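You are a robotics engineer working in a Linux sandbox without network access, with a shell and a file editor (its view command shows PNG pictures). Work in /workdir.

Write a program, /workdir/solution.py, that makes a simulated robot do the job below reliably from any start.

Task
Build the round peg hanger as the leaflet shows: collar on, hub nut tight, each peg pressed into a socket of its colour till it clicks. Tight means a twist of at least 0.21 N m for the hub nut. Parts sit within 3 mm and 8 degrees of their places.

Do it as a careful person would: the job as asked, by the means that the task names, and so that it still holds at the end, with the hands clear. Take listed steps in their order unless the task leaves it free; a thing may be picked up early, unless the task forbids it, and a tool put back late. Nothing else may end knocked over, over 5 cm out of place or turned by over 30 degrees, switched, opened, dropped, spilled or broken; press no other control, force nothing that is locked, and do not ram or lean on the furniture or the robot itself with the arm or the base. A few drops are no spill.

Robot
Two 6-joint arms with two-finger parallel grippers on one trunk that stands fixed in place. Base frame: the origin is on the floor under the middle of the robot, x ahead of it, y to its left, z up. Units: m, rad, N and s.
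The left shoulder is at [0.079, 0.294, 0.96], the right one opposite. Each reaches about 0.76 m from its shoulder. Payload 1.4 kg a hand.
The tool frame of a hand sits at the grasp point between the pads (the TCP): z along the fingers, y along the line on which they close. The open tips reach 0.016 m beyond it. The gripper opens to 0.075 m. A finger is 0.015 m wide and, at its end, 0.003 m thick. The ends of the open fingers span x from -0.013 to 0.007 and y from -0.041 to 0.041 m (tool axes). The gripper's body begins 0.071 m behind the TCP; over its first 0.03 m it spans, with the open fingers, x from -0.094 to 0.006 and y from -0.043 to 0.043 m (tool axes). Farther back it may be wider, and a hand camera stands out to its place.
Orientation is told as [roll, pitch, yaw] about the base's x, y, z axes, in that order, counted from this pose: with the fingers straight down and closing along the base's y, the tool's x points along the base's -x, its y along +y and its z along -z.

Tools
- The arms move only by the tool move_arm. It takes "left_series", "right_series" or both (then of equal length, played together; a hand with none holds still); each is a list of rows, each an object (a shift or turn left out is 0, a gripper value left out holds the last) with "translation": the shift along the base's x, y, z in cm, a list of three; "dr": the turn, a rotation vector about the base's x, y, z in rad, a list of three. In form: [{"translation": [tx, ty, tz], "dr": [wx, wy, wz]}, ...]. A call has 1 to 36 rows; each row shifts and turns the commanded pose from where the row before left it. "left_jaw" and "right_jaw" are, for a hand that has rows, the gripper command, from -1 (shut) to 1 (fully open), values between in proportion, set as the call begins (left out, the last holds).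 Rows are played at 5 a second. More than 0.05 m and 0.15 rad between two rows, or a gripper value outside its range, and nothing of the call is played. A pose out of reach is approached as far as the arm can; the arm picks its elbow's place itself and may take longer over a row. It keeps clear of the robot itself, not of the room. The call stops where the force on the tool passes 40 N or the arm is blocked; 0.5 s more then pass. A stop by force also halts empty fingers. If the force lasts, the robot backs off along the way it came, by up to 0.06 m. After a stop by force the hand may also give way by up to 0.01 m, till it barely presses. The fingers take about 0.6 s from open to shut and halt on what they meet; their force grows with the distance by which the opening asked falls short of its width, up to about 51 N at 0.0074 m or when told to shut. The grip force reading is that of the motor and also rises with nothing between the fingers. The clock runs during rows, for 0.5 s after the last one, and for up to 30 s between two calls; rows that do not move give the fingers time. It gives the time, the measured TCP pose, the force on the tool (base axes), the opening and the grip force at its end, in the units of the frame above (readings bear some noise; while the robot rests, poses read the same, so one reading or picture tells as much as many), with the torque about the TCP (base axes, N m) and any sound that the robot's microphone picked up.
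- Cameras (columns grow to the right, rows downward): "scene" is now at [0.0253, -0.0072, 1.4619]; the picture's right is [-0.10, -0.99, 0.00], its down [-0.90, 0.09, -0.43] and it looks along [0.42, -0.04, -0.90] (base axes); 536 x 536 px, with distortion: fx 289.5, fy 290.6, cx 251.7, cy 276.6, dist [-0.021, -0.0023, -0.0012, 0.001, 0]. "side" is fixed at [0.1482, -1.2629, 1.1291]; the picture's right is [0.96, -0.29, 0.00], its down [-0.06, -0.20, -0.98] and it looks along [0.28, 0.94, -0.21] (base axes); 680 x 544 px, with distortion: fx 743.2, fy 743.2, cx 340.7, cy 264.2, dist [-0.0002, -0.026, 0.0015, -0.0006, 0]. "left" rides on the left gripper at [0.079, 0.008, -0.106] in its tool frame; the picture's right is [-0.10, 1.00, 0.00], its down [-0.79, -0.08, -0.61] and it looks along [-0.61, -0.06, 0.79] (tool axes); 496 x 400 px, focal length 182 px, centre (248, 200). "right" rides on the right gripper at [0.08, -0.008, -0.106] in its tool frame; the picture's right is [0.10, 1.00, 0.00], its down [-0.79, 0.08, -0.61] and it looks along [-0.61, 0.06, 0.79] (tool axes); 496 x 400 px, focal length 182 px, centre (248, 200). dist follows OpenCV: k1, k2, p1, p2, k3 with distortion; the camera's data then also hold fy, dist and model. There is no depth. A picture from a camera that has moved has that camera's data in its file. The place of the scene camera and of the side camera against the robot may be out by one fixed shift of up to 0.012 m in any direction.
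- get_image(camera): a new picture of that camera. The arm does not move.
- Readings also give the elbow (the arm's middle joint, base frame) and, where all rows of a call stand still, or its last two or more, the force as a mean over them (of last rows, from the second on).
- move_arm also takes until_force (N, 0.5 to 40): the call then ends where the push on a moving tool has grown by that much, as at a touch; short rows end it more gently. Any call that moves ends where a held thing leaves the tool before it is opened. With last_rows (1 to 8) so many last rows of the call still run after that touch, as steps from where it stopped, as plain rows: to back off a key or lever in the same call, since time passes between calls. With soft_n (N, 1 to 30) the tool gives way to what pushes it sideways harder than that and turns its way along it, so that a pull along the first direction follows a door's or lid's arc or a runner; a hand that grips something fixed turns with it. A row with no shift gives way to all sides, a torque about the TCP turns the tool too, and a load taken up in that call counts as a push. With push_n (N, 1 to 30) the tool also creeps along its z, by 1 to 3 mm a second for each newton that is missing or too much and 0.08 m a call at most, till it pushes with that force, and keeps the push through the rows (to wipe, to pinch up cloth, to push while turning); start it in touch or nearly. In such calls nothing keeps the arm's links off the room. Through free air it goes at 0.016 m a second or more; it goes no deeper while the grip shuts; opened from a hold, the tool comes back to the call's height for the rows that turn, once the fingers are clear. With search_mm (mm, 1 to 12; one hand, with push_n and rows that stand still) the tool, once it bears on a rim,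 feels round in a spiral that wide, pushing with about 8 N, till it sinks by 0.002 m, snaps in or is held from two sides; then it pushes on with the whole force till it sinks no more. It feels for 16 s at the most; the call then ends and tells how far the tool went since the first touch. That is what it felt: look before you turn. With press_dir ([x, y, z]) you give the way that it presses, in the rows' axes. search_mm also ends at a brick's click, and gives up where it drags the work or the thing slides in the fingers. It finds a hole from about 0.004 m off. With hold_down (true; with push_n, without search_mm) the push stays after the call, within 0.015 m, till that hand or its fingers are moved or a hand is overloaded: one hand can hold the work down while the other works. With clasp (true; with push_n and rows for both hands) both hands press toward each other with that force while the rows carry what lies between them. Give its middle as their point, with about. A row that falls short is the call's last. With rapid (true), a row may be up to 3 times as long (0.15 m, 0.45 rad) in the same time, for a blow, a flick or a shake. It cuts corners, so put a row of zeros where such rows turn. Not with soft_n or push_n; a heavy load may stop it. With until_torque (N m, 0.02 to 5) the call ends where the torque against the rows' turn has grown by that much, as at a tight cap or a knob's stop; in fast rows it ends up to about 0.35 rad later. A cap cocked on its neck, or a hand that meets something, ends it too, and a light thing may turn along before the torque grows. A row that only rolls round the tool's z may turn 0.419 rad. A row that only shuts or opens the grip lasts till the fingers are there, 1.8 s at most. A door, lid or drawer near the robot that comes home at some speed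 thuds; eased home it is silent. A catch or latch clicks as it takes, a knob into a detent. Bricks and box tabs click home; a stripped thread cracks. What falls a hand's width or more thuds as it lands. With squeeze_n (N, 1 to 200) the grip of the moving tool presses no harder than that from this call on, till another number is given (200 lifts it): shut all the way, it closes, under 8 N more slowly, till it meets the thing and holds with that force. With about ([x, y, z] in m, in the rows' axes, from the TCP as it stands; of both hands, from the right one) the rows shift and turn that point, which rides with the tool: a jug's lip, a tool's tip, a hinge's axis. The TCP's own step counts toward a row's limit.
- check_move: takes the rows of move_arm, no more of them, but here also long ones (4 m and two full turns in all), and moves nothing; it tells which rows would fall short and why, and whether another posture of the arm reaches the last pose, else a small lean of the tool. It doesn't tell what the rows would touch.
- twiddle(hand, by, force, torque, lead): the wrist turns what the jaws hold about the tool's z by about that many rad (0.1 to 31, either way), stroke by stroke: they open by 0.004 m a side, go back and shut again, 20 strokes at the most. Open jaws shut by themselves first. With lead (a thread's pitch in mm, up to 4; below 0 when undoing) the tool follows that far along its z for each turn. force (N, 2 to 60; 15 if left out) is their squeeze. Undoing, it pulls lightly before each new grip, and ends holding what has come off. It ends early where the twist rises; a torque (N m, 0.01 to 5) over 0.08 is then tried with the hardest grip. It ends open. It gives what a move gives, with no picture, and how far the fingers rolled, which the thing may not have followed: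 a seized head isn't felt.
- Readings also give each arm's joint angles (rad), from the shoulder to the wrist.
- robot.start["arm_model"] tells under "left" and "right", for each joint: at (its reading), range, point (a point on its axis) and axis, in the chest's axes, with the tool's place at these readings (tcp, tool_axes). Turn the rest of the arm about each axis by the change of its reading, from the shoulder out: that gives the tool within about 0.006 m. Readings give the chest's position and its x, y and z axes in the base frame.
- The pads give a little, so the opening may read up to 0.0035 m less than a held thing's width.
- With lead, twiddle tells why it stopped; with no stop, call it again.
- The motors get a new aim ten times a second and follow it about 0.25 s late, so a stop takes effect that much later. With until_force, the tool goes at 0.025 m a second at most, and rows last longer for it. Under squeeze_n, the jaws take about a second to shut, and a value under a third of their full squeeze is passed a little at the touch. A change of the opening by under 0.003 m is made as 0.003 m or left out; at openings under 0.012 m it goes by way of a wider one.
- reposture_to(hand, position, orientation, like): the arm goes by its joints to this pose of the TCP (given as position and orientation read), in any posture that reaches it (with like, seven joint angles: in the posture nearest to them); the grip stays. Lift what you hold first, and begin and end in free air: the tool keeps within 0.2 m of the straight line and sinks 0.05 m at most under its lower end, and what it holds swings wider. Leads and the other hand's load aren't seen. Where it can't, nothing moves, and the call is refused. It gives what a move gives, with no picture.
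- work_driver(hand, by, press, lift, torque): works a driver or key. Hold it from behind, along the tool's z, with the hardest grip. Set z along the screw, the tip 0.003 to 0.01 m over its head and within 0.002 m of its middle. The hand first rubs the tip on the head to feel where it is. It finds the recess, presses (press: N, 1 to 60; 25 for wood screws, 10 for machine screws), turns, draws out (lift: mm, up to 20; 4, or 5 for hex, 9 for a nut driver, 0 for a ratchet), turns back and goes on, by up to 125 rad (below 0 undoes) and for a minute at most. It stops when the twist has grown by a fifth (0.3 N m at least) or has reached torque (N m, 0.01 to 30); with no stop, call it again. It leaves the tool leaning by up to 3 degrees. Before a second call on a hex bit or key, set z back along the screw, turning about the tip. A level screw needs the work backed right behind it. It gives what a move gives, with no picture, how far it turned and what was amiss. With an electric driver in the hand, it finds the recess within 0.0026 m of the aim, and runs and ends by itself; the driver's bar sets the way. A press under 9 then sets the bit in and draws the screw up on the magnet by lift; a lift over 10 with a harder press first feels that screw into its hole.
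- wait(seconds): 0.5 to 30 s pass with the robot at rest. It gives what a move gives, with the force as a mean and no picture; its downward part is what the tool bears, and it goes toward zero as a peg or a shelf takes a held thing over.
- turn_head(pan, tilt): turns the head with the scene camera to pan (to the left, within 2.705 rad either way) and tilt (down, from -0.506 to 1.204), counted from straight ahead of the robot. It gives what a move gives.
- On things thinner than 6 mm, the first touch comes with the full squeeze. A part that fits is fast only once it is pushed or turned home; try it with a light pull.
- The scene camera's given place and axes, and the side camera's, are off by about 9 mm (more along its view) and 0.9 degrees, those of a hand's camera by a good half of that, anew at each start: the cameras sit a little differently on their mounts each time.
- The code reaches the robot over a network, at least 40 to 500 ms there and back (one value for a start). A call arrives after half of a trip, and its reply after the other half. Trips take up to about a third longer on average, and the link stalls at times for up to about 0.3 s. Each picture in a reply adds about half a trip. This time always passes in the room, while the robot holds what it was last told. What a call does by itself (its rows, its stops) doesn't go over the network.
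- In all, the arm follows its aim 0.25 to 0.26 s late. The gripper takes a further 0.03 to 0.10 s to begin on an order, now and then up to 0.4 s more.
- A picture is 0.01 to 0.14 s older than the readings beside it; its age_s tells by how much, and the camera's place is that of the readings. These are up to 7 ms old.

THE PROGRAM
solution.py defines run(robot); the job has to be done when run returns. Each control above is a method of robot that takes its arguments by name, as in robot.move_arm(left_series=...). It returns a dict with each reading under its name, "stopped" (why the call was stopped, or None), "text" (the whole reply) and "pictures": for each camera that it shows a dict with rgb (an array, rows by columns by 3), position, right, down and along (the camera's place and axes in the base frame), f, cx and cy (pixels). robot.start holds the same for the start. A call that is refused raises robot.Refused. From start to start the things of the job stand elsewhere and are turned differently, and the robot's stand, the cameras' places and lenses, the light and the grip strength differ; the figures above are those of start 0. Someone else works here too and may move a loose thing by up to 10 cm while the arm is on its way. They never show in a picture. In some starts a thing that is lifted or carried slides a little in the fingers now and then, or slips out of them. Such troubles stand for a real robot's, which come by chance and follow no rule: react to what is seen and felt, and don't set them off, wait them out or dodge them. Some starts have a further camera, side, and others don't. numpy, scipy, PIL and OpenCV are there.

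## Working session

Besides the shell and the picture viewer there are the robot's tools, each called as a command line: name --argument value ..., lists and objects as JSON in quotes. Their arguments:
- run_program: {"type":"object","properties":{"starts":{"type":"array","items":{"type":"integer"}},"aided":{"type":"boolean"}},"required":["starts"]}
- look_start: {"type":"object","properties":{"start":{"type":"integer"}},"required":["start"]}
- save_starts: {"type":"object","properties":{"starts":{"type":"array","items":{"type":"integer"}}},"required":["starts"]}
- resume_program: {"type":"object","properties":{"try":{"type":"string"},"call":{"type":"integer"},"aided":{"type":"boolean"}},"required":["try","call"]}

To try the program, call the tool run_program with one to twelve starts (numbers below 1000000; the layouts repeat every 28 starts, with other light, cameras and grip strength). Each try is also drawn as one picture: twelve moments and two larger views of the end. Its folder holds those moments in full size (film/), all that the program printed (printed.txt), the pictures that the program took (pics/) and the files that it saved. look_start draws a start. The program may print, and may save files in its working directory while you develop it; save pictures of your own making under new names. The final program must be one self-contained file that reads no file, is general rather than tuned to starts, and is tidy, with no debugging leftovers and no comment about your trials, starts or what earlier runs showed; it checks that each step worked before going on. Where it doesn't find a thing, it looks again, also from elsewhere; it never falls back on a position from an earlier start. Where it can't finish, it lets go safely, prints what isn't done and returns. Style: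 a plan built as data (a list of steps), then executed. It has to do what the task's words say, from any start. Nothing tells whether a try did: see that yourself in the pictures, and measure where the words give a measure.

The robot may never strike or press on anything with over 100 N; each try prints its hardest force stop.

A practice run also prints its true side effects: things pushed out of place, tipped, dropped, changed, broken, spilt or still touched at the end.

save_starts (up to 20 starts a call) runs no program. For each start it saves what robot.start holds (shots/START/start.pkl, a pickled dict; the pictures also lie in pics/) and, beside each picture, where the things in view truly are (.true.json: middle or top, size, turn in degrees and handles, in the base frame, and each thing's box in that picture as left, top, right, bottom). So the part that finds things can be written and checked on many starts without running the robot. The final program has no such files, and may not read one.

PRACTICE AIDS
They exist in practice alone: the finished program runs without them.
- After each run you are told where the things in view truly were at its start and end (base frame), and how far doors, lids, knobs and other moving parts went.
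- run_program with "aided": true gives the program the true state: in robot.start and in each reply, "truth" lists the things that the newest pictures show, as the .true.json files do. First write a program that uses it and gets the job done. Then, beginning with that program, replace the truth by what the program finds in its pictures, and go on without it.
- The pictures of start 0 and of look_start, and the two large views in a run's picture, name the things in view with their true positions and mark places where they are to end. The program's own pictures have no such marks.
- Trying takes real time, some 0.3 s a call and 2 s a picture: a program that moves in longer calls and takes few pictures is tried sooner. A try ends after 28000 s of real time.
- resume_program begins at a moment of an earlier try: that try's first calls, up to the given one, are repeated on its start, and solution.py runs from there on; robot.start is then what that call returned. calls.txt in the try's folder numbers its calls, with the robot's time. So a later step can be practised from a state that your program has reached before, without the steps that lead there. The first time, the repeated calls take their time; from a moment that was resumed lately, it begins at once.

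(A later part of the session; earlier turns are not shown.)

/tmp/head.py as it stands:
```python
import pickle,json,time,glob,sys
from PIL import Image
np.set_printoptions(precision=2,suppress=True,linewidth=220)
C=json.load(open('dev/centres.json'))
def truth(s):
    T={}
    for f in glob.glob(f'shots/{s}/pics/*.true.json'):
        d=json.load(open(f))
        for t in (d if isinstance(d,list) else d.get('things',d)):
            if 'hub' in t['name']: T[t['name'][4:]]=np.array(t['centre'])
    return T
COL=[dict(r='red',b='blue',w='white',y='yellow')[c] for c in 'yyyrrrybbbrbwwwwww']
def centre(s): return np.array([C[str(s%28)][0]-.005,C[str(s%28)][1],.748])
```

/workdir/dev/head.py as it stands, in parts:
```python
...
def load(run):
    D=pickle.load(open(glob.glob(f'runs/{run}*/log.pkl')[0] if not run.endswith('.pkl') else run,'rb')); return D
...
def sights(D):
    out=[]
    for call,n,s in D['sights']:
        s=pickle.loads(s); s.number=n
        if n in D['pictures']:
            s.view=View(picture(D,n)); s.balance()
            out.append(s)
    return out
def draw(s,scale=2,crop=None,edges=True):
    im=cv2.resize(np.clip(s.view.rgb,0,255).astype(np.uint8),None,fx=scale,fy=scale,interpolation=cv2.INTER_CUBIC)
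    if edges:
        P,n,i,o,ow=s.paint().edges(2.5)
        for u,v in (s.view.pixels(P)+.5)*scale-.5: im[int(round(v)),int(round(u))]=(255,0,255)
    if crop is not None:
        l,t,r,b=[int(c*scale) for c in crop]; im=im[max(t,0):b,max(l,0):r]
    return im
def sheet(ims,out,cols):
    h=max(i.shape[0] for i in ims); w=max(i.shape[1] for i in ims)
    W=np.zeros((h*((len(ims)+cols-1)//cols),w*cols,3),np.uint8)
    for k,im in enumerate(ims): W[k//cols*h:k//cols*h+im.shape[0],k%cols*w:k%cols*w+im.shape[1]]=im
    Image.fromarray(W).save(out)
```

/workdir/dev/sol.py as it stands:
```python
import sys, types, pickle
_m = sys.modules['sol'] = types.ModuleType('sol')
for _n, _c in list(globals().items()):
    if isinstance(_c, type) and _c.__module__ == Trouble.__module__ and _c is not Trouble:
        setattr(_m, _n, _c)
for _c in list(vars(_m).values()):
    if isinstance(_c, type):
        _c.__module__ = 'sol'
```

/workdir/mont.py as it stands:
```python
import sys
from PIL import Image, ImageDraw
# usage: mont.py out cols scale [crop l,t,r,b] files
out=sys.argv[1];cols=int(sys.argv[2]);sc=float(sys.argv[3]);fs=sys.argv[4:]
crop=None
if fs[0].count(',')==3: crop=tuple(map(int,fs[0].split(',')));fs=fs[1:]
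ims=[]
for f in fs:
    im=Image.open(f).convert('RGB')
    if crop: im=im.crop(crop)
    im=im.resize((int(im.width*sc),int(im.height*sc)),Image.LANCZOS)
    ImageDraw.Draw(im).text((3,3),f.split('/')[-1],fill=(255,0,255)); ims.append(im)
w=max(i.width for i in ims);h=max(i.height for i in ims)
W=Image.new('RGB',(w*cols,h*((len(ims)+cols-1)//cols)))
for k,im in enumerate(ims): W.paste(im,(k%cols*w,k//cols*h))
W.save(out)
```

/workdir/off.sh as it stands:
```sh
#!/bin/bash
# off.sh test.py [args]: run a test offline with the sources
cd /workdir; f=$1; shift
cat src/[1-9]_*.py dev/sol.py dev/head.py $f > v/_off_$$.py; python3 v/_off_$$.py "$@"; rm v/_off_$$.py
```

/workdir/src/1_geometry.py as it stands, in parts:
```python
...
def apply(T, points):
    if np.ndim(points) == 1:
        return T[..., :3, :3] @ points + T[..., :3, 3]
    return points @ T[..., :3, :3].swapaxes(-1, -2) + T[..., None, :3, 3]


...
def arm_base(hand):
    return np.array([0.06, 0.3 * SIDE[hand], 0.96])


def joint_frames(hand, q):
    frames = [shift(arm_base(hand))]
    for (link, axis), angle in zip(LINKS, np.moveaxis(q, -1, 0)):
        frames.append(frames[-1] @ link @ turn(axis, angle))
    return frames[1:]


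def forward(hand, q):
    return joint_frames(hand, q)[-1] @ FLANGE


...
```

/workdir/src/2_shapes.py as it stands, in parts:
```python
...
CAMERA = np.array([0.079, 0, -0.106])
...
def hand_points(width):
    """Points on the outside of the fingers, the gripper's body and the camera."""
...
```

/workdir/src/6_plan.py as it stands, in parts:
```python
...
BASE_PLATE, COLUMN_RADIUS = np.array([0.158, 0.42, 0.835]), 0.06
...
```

run_program --starts '[70,49,48,63,37,33,28]'

```text
start 70: the program ran to its end; ended at 52 s after 27 calls; force stops 0; side effects: none; picture: runs/016_start70/film.png
truly, at the start (base frame, m): hub collar middle [0.215, 0.125, 0.756], turned 95.0 degrees; hub nut middle [0.288, -0.439, 0.752], turned -163.0 degrees; hanger peg middle [0.265, 0.172, 0.785], turned -90.0 degrees; hanger peg middle [0.265, -0.327, 0.785], turned -90.0 degrees; hanger peg middle [0.345, 0.282, 0.785], turned -90.0 degrees; hanger peg middle [0.265, 0.227, 0.785], turned -90.0 degrees; hanger peg middle [0.265, -0.382, 0.785], turned -90.0 degrees; hanger peg middle [0.345, 0.172, 0.785], turned -90.0 degrees; hanger peg middle [0.265, 0.282, 0.785], turned -90.0 degrees; hanger peg middle [0.265, -0.272, 0.785], turned -90.0 degrees; hanger peg middle [0.345, -0.327, 0.785], turned -90.0 degrees; hanger peg middle [0.345, 0.227, 0.785], turned -90.0 degrees; hanger peg middle [0.345, -0.382, 0.785], turned -90.0 degrees; hanger peg middle [0.345, -0.272, 0.785], turned -90.0 degrees; large hanger peg middle [0.425, 0.172, 0.792], turned -90.0 degrees; large hanger peg middle [0.425, 0.227, 0.792], turned -90.0 degrees
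truly, at the end (base frame, m): hub collar middle [0.277, 0.105, 0.756], turned 101.0 degrees; hub nut middle [0.288, -0.439, 0.752], turned -163.0 degrees; hanger peg middle [0.265, 0.172, 0.785], turned -90.0 degrees; hanger peg middle [0.265, -0.327, 0.785], turned -90.0 degrees; hanger peg middle [0.345, 0.282, 0.785], turned -90.0 degrees; hanger peg middle [0.265, 0.227, 0.785], turned -90.0 degrees; hanger peg middle [0.265, -0.382, 0.785], turned -90.0 degrees; hanger peg middle [0.345, 0.172, 0.785], turned -90.0 degrees; hanger peg middle [0.265, 0.282, 0.785], turned -90.0 degrees; hanger peg middle [0.265, -0.272, 0.785], turned -90.0 degrees; hanger peg middle [0.345, -0.327, 0.785], turned -90.0 degrees; hanger peg middle [0.345, 0.227, 0.785], turned -90.0 degrees; hanger peg middle [0.345, -0.382, 0.785], turned -90.0 degrees; hanger peg middle [0.345, -0.272, 0.785], turned -90.0 degrees; large hanger peg middle [0.425, 0.172, 0.792], turned -90.0 degrees; large hanger peg middle [0.425, 0.227, 0.792], turned -90.0 degrees
calls 27 sim s 51.6 real s 55

start 49: the program ran to its end; ended at 56 s after 27 calls; force stops 0; side effects: none; picture: runs/016_start49/film.png
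truly, at the start (base frame, m): hub collar middle [0.228, 0.018, 0.756], turned -90.0 degrees; hub nut middle [0.181, -0.353, 0.752], turned -88.0 degrees; hanger peg middle [0.265, 0.072, 0.785], turned -90.0 degrees; hanger peg middle [0.265, -0.427, 0.785], turned -90.0 degrees; hanger peg middle [0.345, 0.182, 0.785], turned -90.0 degrees; hanger peg middle [0.265, 0.127, 0.785], turned -90.0 degrees; hanger peg middle [0.265, -0.482, 0.785], turned -90.0 degrees; hanger peg middle [0.345, 0.072, 0.785], turned -90.0 degrees; hanger peg middle [0.265, 0.182, 0.785], turned -90.0 degrees; hanger peg middle [0.265, -0.372, 0.785], turned -90.0 degrees; hanger peg middle [0.345, -0.427, 0.785], turned -90.0 degrees; hanger peg middle [0.345, 0.127, 0.785], turned -90.0 degrees; hanger peg middle [0.345, -0.482, 0.785], turned -90.0 degrees; hanger peg middle [0.345, -0.372, 0.785], turned -90.0 degrees; large hanger peg middle [0.425, 0.072, 0.792], turned -90.0 degrees; large hanger peg middle [0.425, 0.127, 0.792], turned -90.0 degrees
truly, at the end (base frame, m): hub collar middle [0.228, 0.018, 0.756], turned -90.0 degrees; hub nut middle [0.181, -0.353, 0.752], turned -88.0 degrees; hanger peg middle [0.265, 0.072, 0.785], turned -90.0 degrees; hanger peg middle [0.265, -0.427, 0.785], turned -90.0 degrees; hanger peg middle [0.345, 0.182, 0.785], turned -90.0 degrees; hanger peg middle [0.265, 0.127, 0.785], turned -90.0 degrees; hanger peg middle [0.265, -0.482, 0.785], turned -90.0 degrees; hanger peg middle [0.345, 0.072, 0.785], turned -90.0 degrees; hanger peg middle [0.265, 0.182, 0.785], turned -90.0 degrees; hanger peg middle [0.265, -0.372, 0.785], turned -90.0 degrees; hanger peg middle [0.345, -0.427, 0.785], turned -90.0 degrees; hanger peg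 middle [0.345, 0.127, 0.785], turned -90.0 degrees; hanger peg middle [0.345, -0.482, 0.785], turned -90.0 degrees; hanger peg middle [0.345, -0.372, 0.785], turned -90.0 degrees; large hanger peg middle [0.425, 0.072, 0.792], turned -90.0 degrees; large hanger peg middle [0.425, 0.127, 0.792], turned -90.0 degrees
calls 27 sim s 55.1 real s 52

start 48: the program ran to its end; ended at 52 s after 27 calls; force stops 0; side effects: none; picture: runs/016_start48/film.png
truly, at the start (base frame, m): hub collar middle [0.378, 0.218, 0.756], turned -90.0 degrees; hub nut middle [0.49, -0.341, 0.751], turned -135.0 degrees; hanger peg middle [0.415, 0.272, 0.785], turned -90.0 degrees; hanger peg middle [0.415, -0.227, 0.785], turned -90.0 degrees; hanger peg middle [0.495, 0.382, 0.785], turned -90.0 degrees; hanger peg middle [0.415, 0.327, 0.785], turned -90.0 degrees; hanger peg middle [0.415, -0.282, 0.785], turned -90.0 degrees; hanger peg middle [0.495, 0.272, 0.785], turned -90.0 degrees; hanger peg middle [0.415, 0.382, 0.785], turned -90.0 degrees; hanger peg middle [0.415, -0.172, 0.785], turned -90.0 degrees; hanger peg middle [0.495, -0.227, 0.785], turned -90.0 degrees; hanger peg middle [0.495, 0.327, 0.785], turned -90.0 degrees; hanger peg middle [0.495, -0.282, 0.785], turned -90.0 degrees; hanger peg middle [0.495, -0.172, 0.785], turned -90.0 degrees; large hanger peg middle [0.575, 0.272, 0.792], turned -90.0 degrees; large hanger peg middle [0.575, 0.327, 0.792], turned -90.0 degrees
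truly, at the end (base frame, m): hub collar middle [0.378, 0.218, 0.756], turned -90.0 degrees; hub nut middle [0.49, -0.341, 0.751], turned -135.0 degrees; hanger peg middle [0.415, 0.272, 0.785], turned -90.0 degrees; hanger peg middle [0.415, -0.227, 0.785], turned -90.0 degrees; hanger peg middle [0.495, 0.382, 0.785], turned -90.0 degrees; hanger peg middle [0.415, 0.327, 0.785], turned -90.0 degrees; hanger peg middle [0.415, -0.282, 0.785], turned -90.0 degrees; hanger peg middle [0.495, 0.272, 0.785], turned -90.0 degrees; hanger peg middle [0.415, 0.382, 0.785], turned -90.0 degrees; hanger peg middle [0.415, -0.172, 0.785], turned -90.0 degrees; hanger peg middle [0.495, -0.227, 0.785], turned -90.0 degrees; hanger peg middle [0.495, 0.327, 0.785], turned -90.0 degrees; hanger peg middle [0.495, -0.282, 0.785], turned -90.0 degrees; hanger peg middle [0.495, -0.172, 0.785], turned -90.0 degrees; large hanger peg middle [0.575, 0.272, 0.792], turned -90.0 degrees; large hanger peg middle [0.575, 0.327, 0.792], turned -90.0 degrees
calls 27 sim s 51.3 real s 49

start 63: the program ran to its end; ended at 47 s after 27 calls; force stops 0; side effects: none; picture: runs/016_start63/film.png
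truly, at the start (base frame, m): hub collar middle [0.278, 0.168, 0.756], turned -90.0 degrees; hub nut middle [0.527, -0.396, 0.754], turned -3.0 degrees; hanger peg middle [0.315, 0.222, 0.785], turned -90.0 degrees; hanger peg middle [0.315, -0.277, 0.785], turned -90.0 degrees; hanger peg middle [0.395, 0.332, 0.785], turned -90.0 degrees; hanger peg middle [0.315, 0.277, 0.785], turned -90.0 degrees; hanger peg middle [0.315, -0.332, 0.785], turned -90.0 degrees; hanger peg middle [0.395, 0.222, 0.785], turned -90.0 degrees; hanger peg middle [0.315, 0.332, 0.785], turned -90.0 degrees; hanger peg middle [0.315, -0.222, 0.785], turned -90.0 degrees; hanger peg middle [0.395, -0.277, 0.785], turned -90.0 degrees; hanger peg middle [0.395, 0.277, 0.785], turned -90.0 degrees; hanger peg middle [0.395, -0.332, 0.785], turned -90.0 degrees; hanger peg middle [0.395, -0.222, 0.785], turned -90.0 degrees; large hanger peg middle [0.475, 0.222, 0.792], turned -90.0 degrees; large hanger peg middle [0.475, 0.277, 0.792], turned -90.0 degrees
truly, at the end (base frame, m): hub collar middle [0.278, 0.168, 0.756], turned -90.0 degrees; hub nut middle [0.527, -0.396, 0.754], turned -3.0 degrees; hanger peg middle [0.315, 0.222, 0.785], turned -90.0 degrees; hanger peg middle [0.315, -0.277, 0.785], turned -90.0 degrees; hanger peg middle [0.395, 0.332, 0.785], turned -90.0 degrees; hanger peg middle [0.315, 0.277, 0.785], turned -90.0 degrees; hanger peg middle [0.315, -0.332, 0.785], turned -90.0 degrees; hanger peg middle [0.395, 0.222, 0.785], turned -90.0 degrees; hanger peg middle [0.315, 0.332, 0.785], turned -90.0 degrees; hanger peg middle [0.315, -0.222, 0.785], turned -90.0 degrees; hanger peg middle [0.395, -0.277, 0.785], turned -90.0 degrees; hanger peg middle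 [0.395, 0.277, 0.785], turned -90.0 degrees; hanger peg middle [0.395, -0.332, 0.785], turned -90.0 degrees; hanger peg middle [0.395, -0.222, 0.785], turned -90.0 degrees; large hanger peg middle [0.475, 0.222, 0.792], turned -90.0 degrees; large hanger peg middle [0.475, 0.277, 0.792], turned -90.0 degrees
calls 27 sim s 46.3 real s 49

start 37: the program ran to its end; ended at 56 s after 27 calls; force stops 0; side effects: none; picture: runs/016_start37/film.png
truly, at the start (base frame, m): hub collar middle [0.574, 0.171, 0.756], turned -157.0 degrees; hub nut middle [0.32, -0.296, 0.754], turned -92.0 degrees; hanger peg middle [0.415, 0.222, 0.785], turned -90.0 degrees; hanger peg middle [0.415, -0.277, 0.785], turned -90.0 degrees; hanger peg middle [0.495, 0.332, 0.785], turned -90.0 degrees; hanger peg middle [0.415, 0.277, 0.785], turned -90.0 degrees; hanger peg middle [0.415, -0.332, 0.785], turned -90.0 degrees; hanger peg middle [0.495, 0.222, 0.785], turned -90.0 degrees; hanger peg middle [0.415, 0.332, 0.785], turned -90.0 degrees; hanger peg middle [0.415, -0.222, 0.785], turned -90.0 degrees; hanger peg middle [0.495, -0.277, 0.785], turned -90.0 degrees; hanger peg middle [0.495, 0.277, 0.785], turned -90.0 degrees; hanger peg middle [0.495, -0.332, 0.785], turned -90.0 degrees; hanger peg middle [0.495, -0.222, 0.785], turned -90.0 degrees; large hanger peg middle [0.575, 0.222, 0.792], turned -90.0 degrees; large hanger peg middle [0.575, 0.277, 0.792], turned -90.0 degrees
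truly, at the end (base frame, m): hub collar middle [0.574, 0.171, 0.756], turned -157.0 degrees; hub nut middle [0.32, -0.296, 0.754], turned -92.0 degrees; hanger peg middle [0.415, 0.222, 0.785], turned -90.0 degrees; hanger peg middle [0.415, -0.277, 0.785], turned -90.0 degrees; hanger peg middle [0.495, 0.332, 0.785], turned -90.0 degrees; hanger peg middle [0.415, 0.277, 0.785], turned -90.0 degrees; hanger peg middle [0.415, -0.332, 0.785], turned -90.0 degrees; hanger peg middle [0.495, 0.222, 0.785], turned -90.0 degrees; hanger peg middle [0.415, 0.332, 0.785], turned -90.0 degrees; hanger peg middle [0.415, -0.222, 0.785], turned -90.0 degrees; hanger peg middle [0.495, -0.277, 0.785], turned -90.0 degrees; hanger peg middle [0.495, 0.277, 0.785], turned -90.0 degrees; hanger peg middle [0.495, -0.332, 0.785], turned -90.0 degrees; hanger peg middle [0.495, -0.222, 0.785], turned -90.0 degrees; large hanger peg middle [0.575, 0.222, 0.792], turned -90.0 degrees; large hanger peg middle [0.575, 0.277, 0.792], turned -90.0 degrees
calls 27 sim s 55.6 real s 53

start 33: the program ran to its end; ended at 54 s after 25 calls; force stops 0; side effects: none; picture: runs/016_start33/film.png
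truly, at the start (base frame, m): hub collar middle [0.271, 0.072, 0.756], turned -21.0 degrees; hub nut middle [0.4, -0.576, 0.748], turned 23.0 degrees; hanger peg middle [0.315, 0.072, 0.785], turned -90.0 degrees; hanger peg middle [0.315, -0.427, 0.785], turned -90.0 degrees; hanger peg middle [0.395, 0.182, 0.785], turned -90.0 degrees; hanger peg middle [0.315, 0.127, 0.785], turned -90.0 degrees; hanger peg middle [0.315, -0.482, 0.785], turned -90.0 degrees; hanger peg middle [0.395, 0.072, 0.785], turned -90.0 degrees; hanger peg middle [0.315, 0.182, 0.785], turned -90.0 degrees; hanger peg middle [0.315, -0.372, 0.785], turned -90.0 degrees; hanger peg middle [0.395, -0.427, 0.785], turned -90.0 degrees; hanger peg middle [0.395, 0.127, 0.785], turned -90.0 degrees; hanger peg middle [0.395, -0.482, 0.785], turned -90.0 degrees; hanger peg middle [0.395, -0.372, 0.785], turned -90.0 degrees; large hanger peg middle [0.475, 0.072, 0.792], turned -90.0 degrees; large hanger peg middle [0.475, 0.127, 0.792], turned -90.0 degrees
truly, at the end (base frame, m): hub collar middle [0.271, 0.072, 0.756], turned -21.0 degrees; hub nut middle [0.4, -0.576, 0.748], turned 23.0 degrees; hanger peg middle [0.315, 0.072, 0.785], turned -90.0 degrees; hanger peg middle [0.315, -0.427, 0.785], turned -90.0 degrees; hanger peg middle [0.395, 0.182, 0.785], turned -90.0 degrees; hanger peg middle [0.315, 0.127, 0.785], turned -90.0 degrees; hanger peg middle [0.315, -0.482, 0.785], turned -90.0 degrees; hanger peg middle [0.395, 0.072, 0.785], turned -90.0 degrees; hanger peg middle [0.315, 0.182, 0.785], turned -90.0 degrees; hanger peg middle [0.315, -0.372, 0.785], turned -90.0 degrees; hanger peg middle [0.395, -0.427, 0.785], turned -90.0 degrees; hanger peg middle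 [0.395, 0.127, 0.785], turned -90.0 degrees; hanger peg middle [0.395, -0.482, 0.785], turned -90.0 degrees; hanger peg middle [0.395, -0.372, 0.785], turned -90.0 degrees; large hanger peg middle [0.475, 0.072, 0.792], turned -90.0 degrees; large hanger peg middle [0.475, 0.127, 0.792], turned -90.0 degrees
calls 25 sim s 53.0 real s 53

start 28: the program ran to its end; ended at 61 s after 27 calls; force stops 0; side effects: none; picture: runs/016_start28/film.png
truly, at the start (base frame, m): hub collar middle [0.459, 0.07, 0.756], turned 108.0 degrees; hub nut middle [0.595, -0.477, 0.756], turned 36.0 degrees; hanger peg middle [0.465, 0.122, 0.785], turned -90.0 degrees; hanger peg middle [0.465, -0.377, 0.785], turned -90.0 degrees; hanger peg middle [0.545, 0.232, 0.785], turned -90.0 degrees; hanger peg middle [0.465, 0.177, 0.785], turned -90.0 degrees; hanger peg middle [0.465, -0.432, 0.785], turned -90.0 degrees; hanger peg middle [0.545, 0.122, 0.785], turned -90.0 degrees; hanger peg middle [0.465, 0.232, 0.785], turned -90.0 degrees; hanger peg middle [0.465, -0.322, 0.785], turned -90.0 degrees; hanger peg middle [0.545, -0.377, 0.785], turned -90.0 degrees; hanger peg middle [0.545, 0.177, 0.785], turned -90.0 degrees; hanger peg middle [0.545, -0.432, 0.785], turned -90.0 degrees; hanger peg middle [0.545, -0.322, 0.785], turned -90.0 degrees; large hanger peg middle [0.625, 0.122, 0.792], turned -90.0 degrees; large hanger peg middle [0.625, 0.177, 0.792], turned -90.0 degrees
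truly, at the end (base frame, m): hub collar middle [0.459, 0.07, 0.756], turned 108.0 degrees; hub nut middle [0.595, -0.477, 0.756], turned 36.0 degrees; hanger peg middle [0.465, 0.122, 0.785], turned -90.0 degrees; hanger peg middle [0.465, -0.377, 0.785], turned -90.0 degrees; hanger peg middle [0.545, 0.232, 0.785], turned -90.0 degrees; hanger peg middle [0.465, 0.177, 0.785], turned -90.0 degrees; hanger peg middle [0.465, -0.432, 0.785], turned -90.0 degrees; hanger peg middle [0.545, 0.122, 0.785], turned -90.0 degrees; hanger peg middle [0.465, 0.232, 0.785], turned -90.0 degrees; hanger peg middle [0.465, -0.322, 0.785], turned -90.0 degrees; hanger peg middle [0.545, -0.377, 0.785], turned -90.0 degrees; hanger peg middle [0.545, 0.177, 0.785], turned -90.0 degrees; hanger peg middle [0.545, -0.432, 0.785], turned -90.0 degrees; hanger peg middle [0.545, -0.322, 0.785], turned -90.0 degrees; large hanger peg middle [0.625, 0.122, 0.792], turned -90.0 degrees; large hanger peg middle [0.625, 0.177, 0.792], turned -90.0 degrees
calls 27 sim s 59.6 real s 55
```

```bash
cd /workdir && for s in 70 49 48 63 37 33 28; do echo "== $s"; grep -v 'reply get_image' runs/016_start$s/notes.txt | sed 's/np.float64//g; s/array//g; s/  */ /g' | grep -v ' head\| error\| bench' | cut -c1-150 | awk '/ look 0/{printf "%s%s%s%s m%s %s %s | ", $5,$6,$7,$8,$10,$11,$12; next}{print}'; done; cat > v/t.py <<'E'
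ims=[]
for r in ['015']+['016_start%d'%s for s in (70,49,48,63,37,33,28)]:
    S=sights(load(r))[3:-1]
    row=[draw(s,2,(168,120,328,250),edges=False) for s in S]
    ims+=row+[row[0]*0]*(4-len(row))
sheet(ims,'v/a.png',4)
E
./off.sh v/t.py
```

```text
== 70
 8 12 mounts (([ 3. , -1.5, -0.4]), (0.87)) (([ 5.9, -1.2, -5.1]), (0.88)) (([ 3.3, -1.4, -0.9]), (0.91))
[527137][645221] m[-17. -10.6 -5.7] |  14 23 mounts (([6.6, 2. , 3.9]), (0.86)) (([ 9. , 1.8, -0.4]), (0.89)) (([6.6, 2. , 3. ]), (0.74))
[393324][561485] m[-20.6 -8.1 -5.2] |  15 23 collar [266.1 42.9 38.2 37. ] [-128. 176. -68. -384. -88. -212. -88. -324.]
[101122][214763] m[ 5.8 5.3 |  17 30 look 1 [198 686] [203 804] moved [11.9 -7.4 -2. ] wheel [ 0.7 -0.5 1.1]
 18 33 reply move_arm {'right hand out of reach, approached as far as the arm can': "row 8 (row 8: the arm would meet the robot's body; short by 0.015
 18 33 trouble right hand out of reach, approached as far as the arm can
 18 33 nut [117.] [ -60. -380.]
 21 41 reply move_arm {'right hand out of reach, approached as far as the arm can': "row 19 (row 19: the arm would meet the robot's body; short by 0.0
 21 41 trouble right hand out of reach, approached as far as the arm can
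[8370][11490] m[-8. 4.5 2.1] | == 49
 8 14 mounts (([ 2.1, 1.1, -3.1]), (0.95)) (([ 4.9, 1.4, -7.5]), (0.88)) (([ 1.8, 1.2, -2.4]), (0.91))
[52759][60787] m[10.5 21.9 -6.9] |  14 26 mounts (([2.9, 2.2, 4.2]), (0.91)) (([4.8, 1.9, 1.6]), (0.85)) (([2.5, 2.2, 5.4]), (0.8))
[565495][661648] m[ 7.3 11.1 |  15 26 collar [126.6 63.3 29.1 26.6] [-116. 168. 152. 492. -88. -320. -88. 332.]
[143785][160900] m[ 1.8 -1.2 | [247557][249677] m[-1. -0.9 0.5] |  19 36 nut [143.5] [-156. -204.]
 20 44 reply move_arm {'right hand out of reach, approached as far as the arm can': "row 31 (row 31: the arm would meet the robot's body; short by 0.0
 20 44 trouble right hand out of reach, approached as far as the arm can
 23 49 reply move_arm {'right hand out of reach, approached as far as the arm can': "row 12 (row 12: the arm would meet the robot's body; short by 0.0
 23 49 trouble right hand out of reach, approached as far as the arm can
== 48
 8 12 mounts (([ 2.7, -3.3, 2.7]), (0.86)) (([ 4.8, -2.9, -0.7]), (0.84)) (([ 2.9, -3.3, 2.5]), (0.84))
[595500][691639] m[28.2 11.6 -8.6] |  14 22 mounts (([ 5.8, -3.5, -5.5]), (0.94)) (([ 7.2, -3.4, -7.5]), (0.81)) (([ 5.7, -3.5, -5. ]), (0.85))
[749411][889530] m[ 25.3 10.7 |  15 22 collar [309.4 50.4 45.2 43. ] [-116. 168. 148. 492. -12. -212. -92. -268.]
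[37560][47599] m[3.3 3.7 0.7] | [35755][55381] m[-0.6 0.9 -0.5] |  20 34 nut [230.8] [ -4. -388.]
[412216][496280] m[-3.2 4.1 -0.2] | [29496][404123] m[ 0.4 -0.2 | == 63
 8 10 mounts (([10.2, 1. , -0.2]), (0.9)) (([12.8, 1.2, -4.7]), (0.89)) (([10.1, 1. , 0.1]), (0.85))
[654353][739423] m[ 18.7 -10.1 |  14 19 mounts (([-1.5, -0.4, 4.2]), (0.89)) (([ 0.8, -0.6, 0.7]), (0.92)) (([-1.8, -0.3, 4.7]), (0.84))
[627361][829470] m[ 21.7 -13.9 |  15 19 collar [281.5 32.7 29.4 28.8] [-112. 172. -92. -264. -92. -216. -92. 256.]
[40926][51726] m[ 3.4 1. | [39265][54280] m[-0.3 1.8 1.5] |  20 31 nut [221.] [ 136. -396.]
[53924][68329] m[-1.6 1.9 -0.8] | [43372][59793] m[ 0.3 -0.2 | == 37
 8 12 mounts (([-4.8, -1. , 7.8]), (0.88)) (([-1.1, -0.7, 2.1]), (0.89)) (([-5. , -1.1, 8.4]), (0.84))
[764394][844499] m[12.1 -3.4 -4.2] |  14 23 mounts (([-0.7, 5.2, -2.1]), (0.89)) (([ 1.7, 4.6, -6.1]), (0.9)) (([-0.8, 5.2, -2.2]), (0.85))
[596339][762417] m[17.2 -5. -5.1] |  15 23 collar [305.7 48.6 46.9 34. ] [ 84. 172. 148. 492. 108. 364. -92. -260.]
[1047551][1159645] m[ 0. 0.8 | [568667][602823] m[-1.6 -3.7 -0.1] |  20 38 nut [145.9] [-168. -296.]
[152171][202206] m[10.7 0.9 -6.4] | [145168][168203] m[ 2.7 1.7 | == 33
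 8 14 mounts (([-1.3, 9.2, 0.4]), (0.91)) (([ 2. , 9.2, -4.9]), (0.88)) (([-1.3, 9.2, 0.4]), (0.91))
[571151][676208] m[ 3.2 15.9 |  14 27 mounts (([ 0.4, -4.3, 1.8]), (0.95)) (([ 3.9, -4.5, -4.2]), (0.88)) (([ 0.5, -4.3, 1.9]), (0.87))
[422744][491853] m[4. 5.9 4.9] |  15 27 collar [61.1 49.7 45.3 40.4] [-120. 228. -92. -268. 148. 492. -92. -324.]
[199577][214641] m[-5.2 -7.6 -1.3] | [176446][203520] m[-1.6 1.5 -0.7] |  19 37 nut [71.6 16. ] [ 8. -420. 4. 132.]
[1700][10020] m[ 2.1 -0.3 |  21 45 look 1 [777 0] [950 0] moved [17.5 8.5 0.9] wheel [2. 0.8 6.5]
[7740][9470] m[ 2.1 -0. | == 28
 8 12 mounts (([-1. , 3.1, -5.1]), (0.86)) (([ 1.1, 3.2, -7.9]), (0.78)) (([-1. , 3.1, -5.2]), (0.84))
[632254][792350] m[-7.1 11.1 10.2] |  14 24 mounts (([-0.7, 1.6, -0.7]), (0.89)) (([ 2. , 1.4, -4.5]), (0.83)) (([-0.9, 1.8, -0. ]), (0.9))
[671383][827523] m[-10.5 6.3 10.1] |  15 24 collar [385.2 62.7 48. 47.5] [ -84. 172. -92. -220. -80. 36. 108. 364.]
[621119][765149] m[0.1 0.3 0.8] | [518391][631519] m[-1. -0.1 -0.5] |  20 39 nut [56.9 18.2] [ 60. -376. 148. 240.]
[565138][706197] m[-3.1 1.3 -1. | [42062][56589] m[ 0.8 2.6 | 
```

View /workdir/v/a.png

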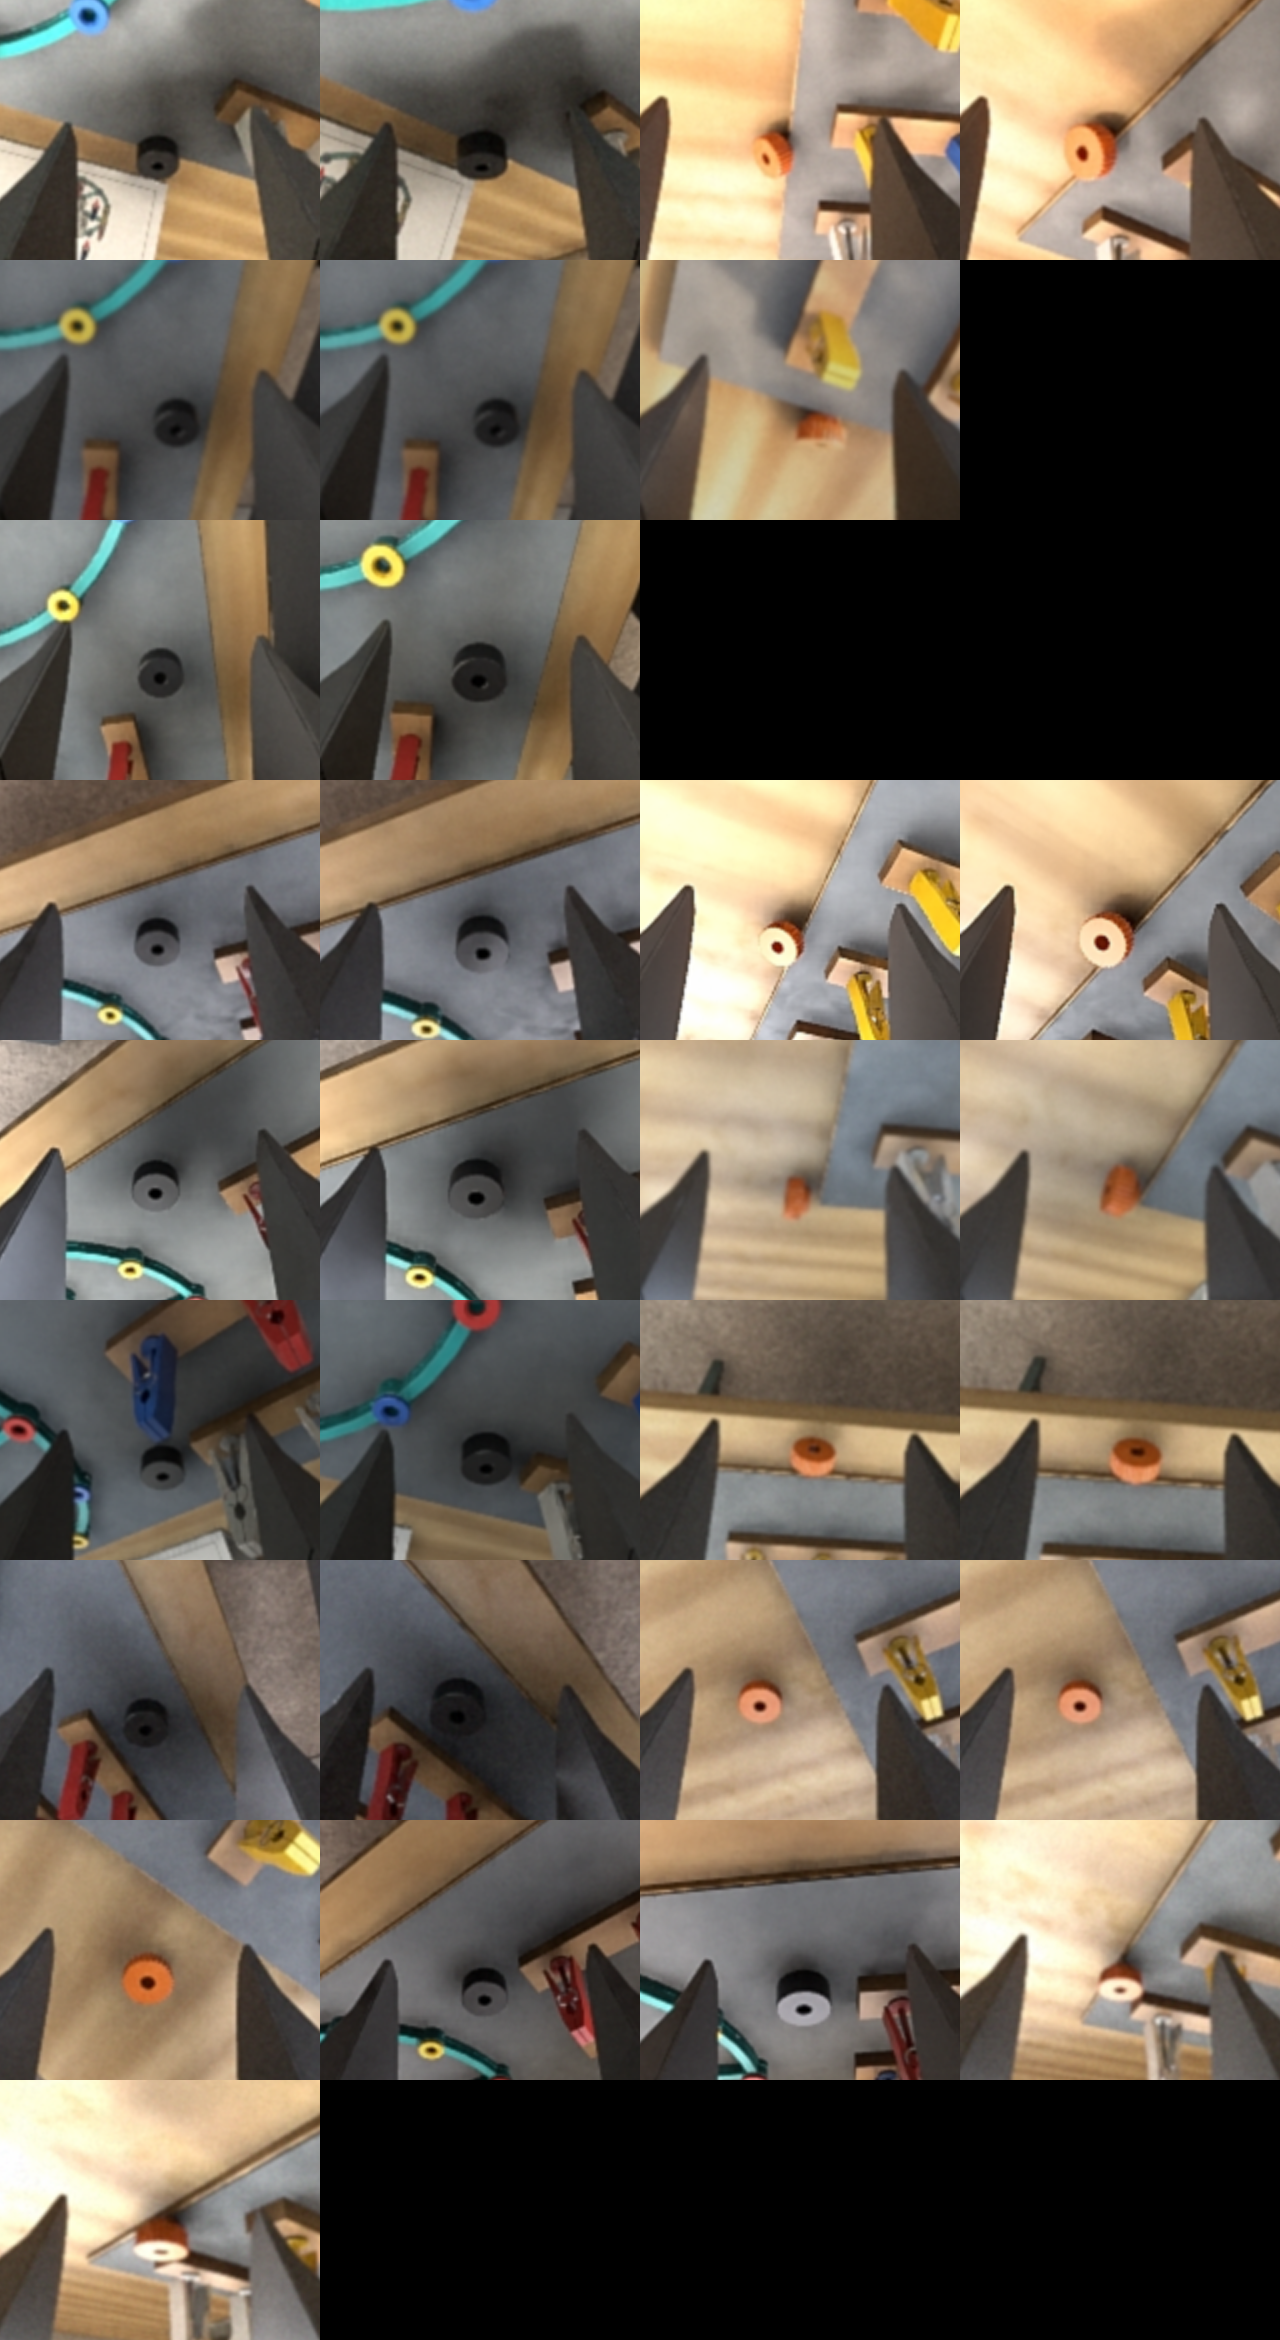

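```bash
cd /workdir && grep -h 'out of reach,' runs/016_start{70,49}/notes.txt | grep reply | cut -c75-420; python3 - <<'E'
import json,glob
for s in (3,14,21,20,7,9):
    for f in glob.glob(f'shots/{s}/pics/*.true.json'):
        d=json.load(open(f))
        t=[t for t in (d if isinstance(d,list) else d.get('things',d)) if 'nut' in t['name']]
        if t: print(s,{k:v for k,v in t[0].items() if k not in('box','name')}); break
E
cat > v/t.py <<'E'
for r in ('016_start70','016_start49'):
    D=load(r)
    for m in D['moves']:
        if m['call'] in ((18,21) if '70' in r else (20,23)):
            h=m['hand']; A=m['aims']; T=forward(h,A); P=apply(T,hand_points(.075))
            plate=(np.abs(P)-BASE_PLATE).max(2); col=np.maximum(norm(P[...,:2]-arm_base(h)[:2],axis=2)-COLUMN_RADIUS,P[...,2]-1.1)
            print(r,m['call'],len(A),'end tcp',T[-1,:3,3]*1000,'q',A[-1],'cam',apply(T[-1],CAMERA)*1000,'plate',plate.min(1)[-6:]*1000,'col',col.min(1)[-6:]*1000, 'wrist',joint_frames(h,A[-1])[4][:3,3]*1000)
E
./off.sh v/t.py
```

```text
he arm can': "row 8 (row 8: the arm would meet the robot's body; short by 0.015 m and 0.0 rad)"}
he arm can': "row 19 (row 19: the arm would meet the robot's body; short by 0.006 m and 0.035 rad)"}
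he arm can': "row 31 (row 31: the arm would meet the robot's body; short by 0.017 m and 0.0 rad)"}
he arm can': "row 12 (row 12: the arm would meet the robot's body; short by 0.004 m and 0.0 rad)"}
3 {'centre': [0.422, -0.387, 0.752], 'size': [0.028, 0.028, 0.016], 'yaw': -33.0, 'tilt': 48, 'foot_top_z': [0.732, 0.772]}
14 {'centre': [0.288, -0.439, 0.752], 'size': [0.028, 0.028, 0.016], 'yaw': -163.0, 'tilt': 48, 'foot_top_z': [0.734, 0.77]}
21 {'centre': [0.181, -0.353, 0.752], 'size': [0.028, 0.028, 0.016], 'yaw': -88.0, 'tilt': 48, 'foot_top_z': [0.734, 0.77]}
20 {'centre': [0.49, -0.341, 0.751], 'size': [0.028, 0.028, 0.016], 'yaw': -135.0, 'tilt': 28, 'foot_top_z': [0.735, 0.768]}
7 {'centre': [0.526, -0.396, 0.754], 'size': [0.028, 0.028, 0.016], 'yaw': -3.0, 'tilt': 90, 'foot_top_z': [0.736, 0.771]}
9 {'centre': [0.32, -0.296, 0.754], 'size': [0.028, 0.028, 0.016], 'yaw': -92.0, 'tilt': 90, 'foot_top_z': [0.736, 0.771]}
016_start70 18 9 end tcp [224.42  88.29 800.75] q [1.23 0.89 1.27 1.   0.01 0.64] cam [249.56  14.51 907.52] plate [32.68 32.76 28.17 24.52 19.87 14.45] col [280.92 291.59 290.3  289.81 289.32 289.04] wrist [214.84 133.16 966.54]
016_start70 21 22 end tcp [ 201.15 -414.64  837.06] q [-0.6   0.01  2.42  0.73 -0.    0.36] cam [ 126.3  -397.65  944.7 ] plate [42.68 39.46 36.64 28.77 28.53 28.38] col [27.83 37.01 46.22 40.88 40.49 40.24] wrist [ 247.06 -426.87 1002.39]
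016_start49 20 16 end tcp [ 175.92 -338.74  861.87] q [-0.69  0.26  2.31  1.11  0.19 -0.29] cam [ 169.75 -331.51  993.73] plate [37.64 36.35 37.26 37.42 37.53 14.31] col [27.37 25.33 29.76 32.45 34.04 29.94] wrist [ 238.99 -448.68  978.18]
016_start49 23 10 end tcp [ 176.54 -354.83  821.39] q [-0.23  0.44  2.28  0.98 -0.1   0.24] cam [ 166.2  -360.65  953.06] plate [37.07 32.68 35.58 16.17  5.15  4.85] col [43.55 44.17 45.42 45.06 44.55 44.25] wrist [ 302.38 -357.22  938.65]
```

```bash
cd /workdir && ls runs/016_start70 runs/016_start70/film | head -30; ls shots/14/pics shots/21/pics; cat dev/e7.py | head -5; grep -l check_move dev/*.py; cat dev/e4.py
```

```text
runs/016_start70:
calls.txt
film
film.png
log.pkl
notes.txt
pics
printed.txt
solution.py

runs/016_start70/film:
00_0s.png
01_5s.png
02_10s.png
03_18s.png
04_23s.png
05_30s.png
06_30s.png
07_35s.png
08_41s.png
09_48s.png
10_52s.png
11_52s.png
shots/14/pics:
000_left.json
000_left.png
000_left.true.json
000_right.json
000_right.png
000_right.true.json
000_scene.json
000_scene.png
000_scene.true.json
000_side.json
000_side.png
000_side.true.json

shots/21/pics:
000_left.json
000_left.png
000_left.true.json
000_right.json
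000_right.png
000_right.true.json
000_scene.json
000_scene.png
000_scene.true.json
000_side.json
000_side.png
000_side.true.json
def run(robot):
    w,arms=setup(robot)
    try:
        arms['right'].travel([tool([0.27,-0.42,0.97])])
        a=arms['left']; held,_=ring(w,a,'collar',np.radians(22),HUB_Z)
dev/e6.py
def run(robot):
    x=X(robot); c=np.array([0.39,0.0,0]); d=np.radians; h='right'
    x.go('left',tool([0.25,0.35,0.95]))
    T=tool(c+[0.03,-0.03,0.86],0,d(20)); x.go(h,T); a=ik(h,T); x.pic(h,'start')
    for j in range(6):
        for dd in (0.07,0.03,0.0,-0.03,-0.07,-0.03,0.0,0.03):
            b=a.copy(); b[j]+=dd
            x.play(h,[fk(h,b)]*3,'joint'); x.pic(h,f'j{j}')
    for p,yaw,tilt in (([0,0,0.88],0,0),([0,0,0.88],90,0),([0,0,0.88],-60,0),([0.05,0.05,0.86],0,30),([0.05,0.05,0.86],90,30),([0.1,0.1,0.86],45,50),([-0.1,0.1,0.86],90,50),([-0.05,-0.2,0.9],0,0),([-0.05,-0.2,0.9],90,20),([0.1,-0.25,0.92],0,20),([0,-0.1,0.9],0,-15)):
        T=tool(c+p,d(yaw),d(tilt)); b=ik(h,T)
        if b is None or (b<LOW).any() or (b>HIGH).any(): print('skip',p); continue
        x.go(h,T); x.pic(h,'pose')
    # press on the mat with shut fingers
    x.go(h,tool(c+[0.0,-0.165,0.86],d(20),d(15)),jaw=-1); x.pic(h,'press')
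    for z in (0.80,0.775,0.765,0.755,0.745,0.735,0.725,0.745,0.765,0.80):
        r=x.go(h,tool(c+[0.0,-0.165,z],d(20),d(15)),step=0.01); x.pic(h,'press'); print(z,r['right_position'],r['right_wrist_force'])
        if r['stopped']: break
    x.save()
```

```bash
cd /workdir && python3 mont.py v/a.png 2 1.2 runs/016_start70/film/06_30s.png runs/016_start70/film/08_41s.png shots/14/pics/000_side.png runs/016_start49/film/09*; grep -n "check_move" -r runs/*/calls.txt | head -3 | cut -c1-300;  grep -n "check_move" -r runs/*/solution.py | head -3 | cut -c1-400
```

```text
runs/009_start1/calls.txt:1:1 0.2 s check_move
runs/009_start1/calls.txt:2:2 0.4 s check_move
runs/009_start1/calls.txt:3:3 0.5 s check_move
runs/009_start1/solution.py:549:            r=robot.check_move(right_series=rows); out.append((y,tilt,z,r['text']))
runs/014_start28/solution.py:1118:            if extra and name != 'check_move':
runs/014_start31/solution.py:1118:            if extra and name != 'check_move':
```

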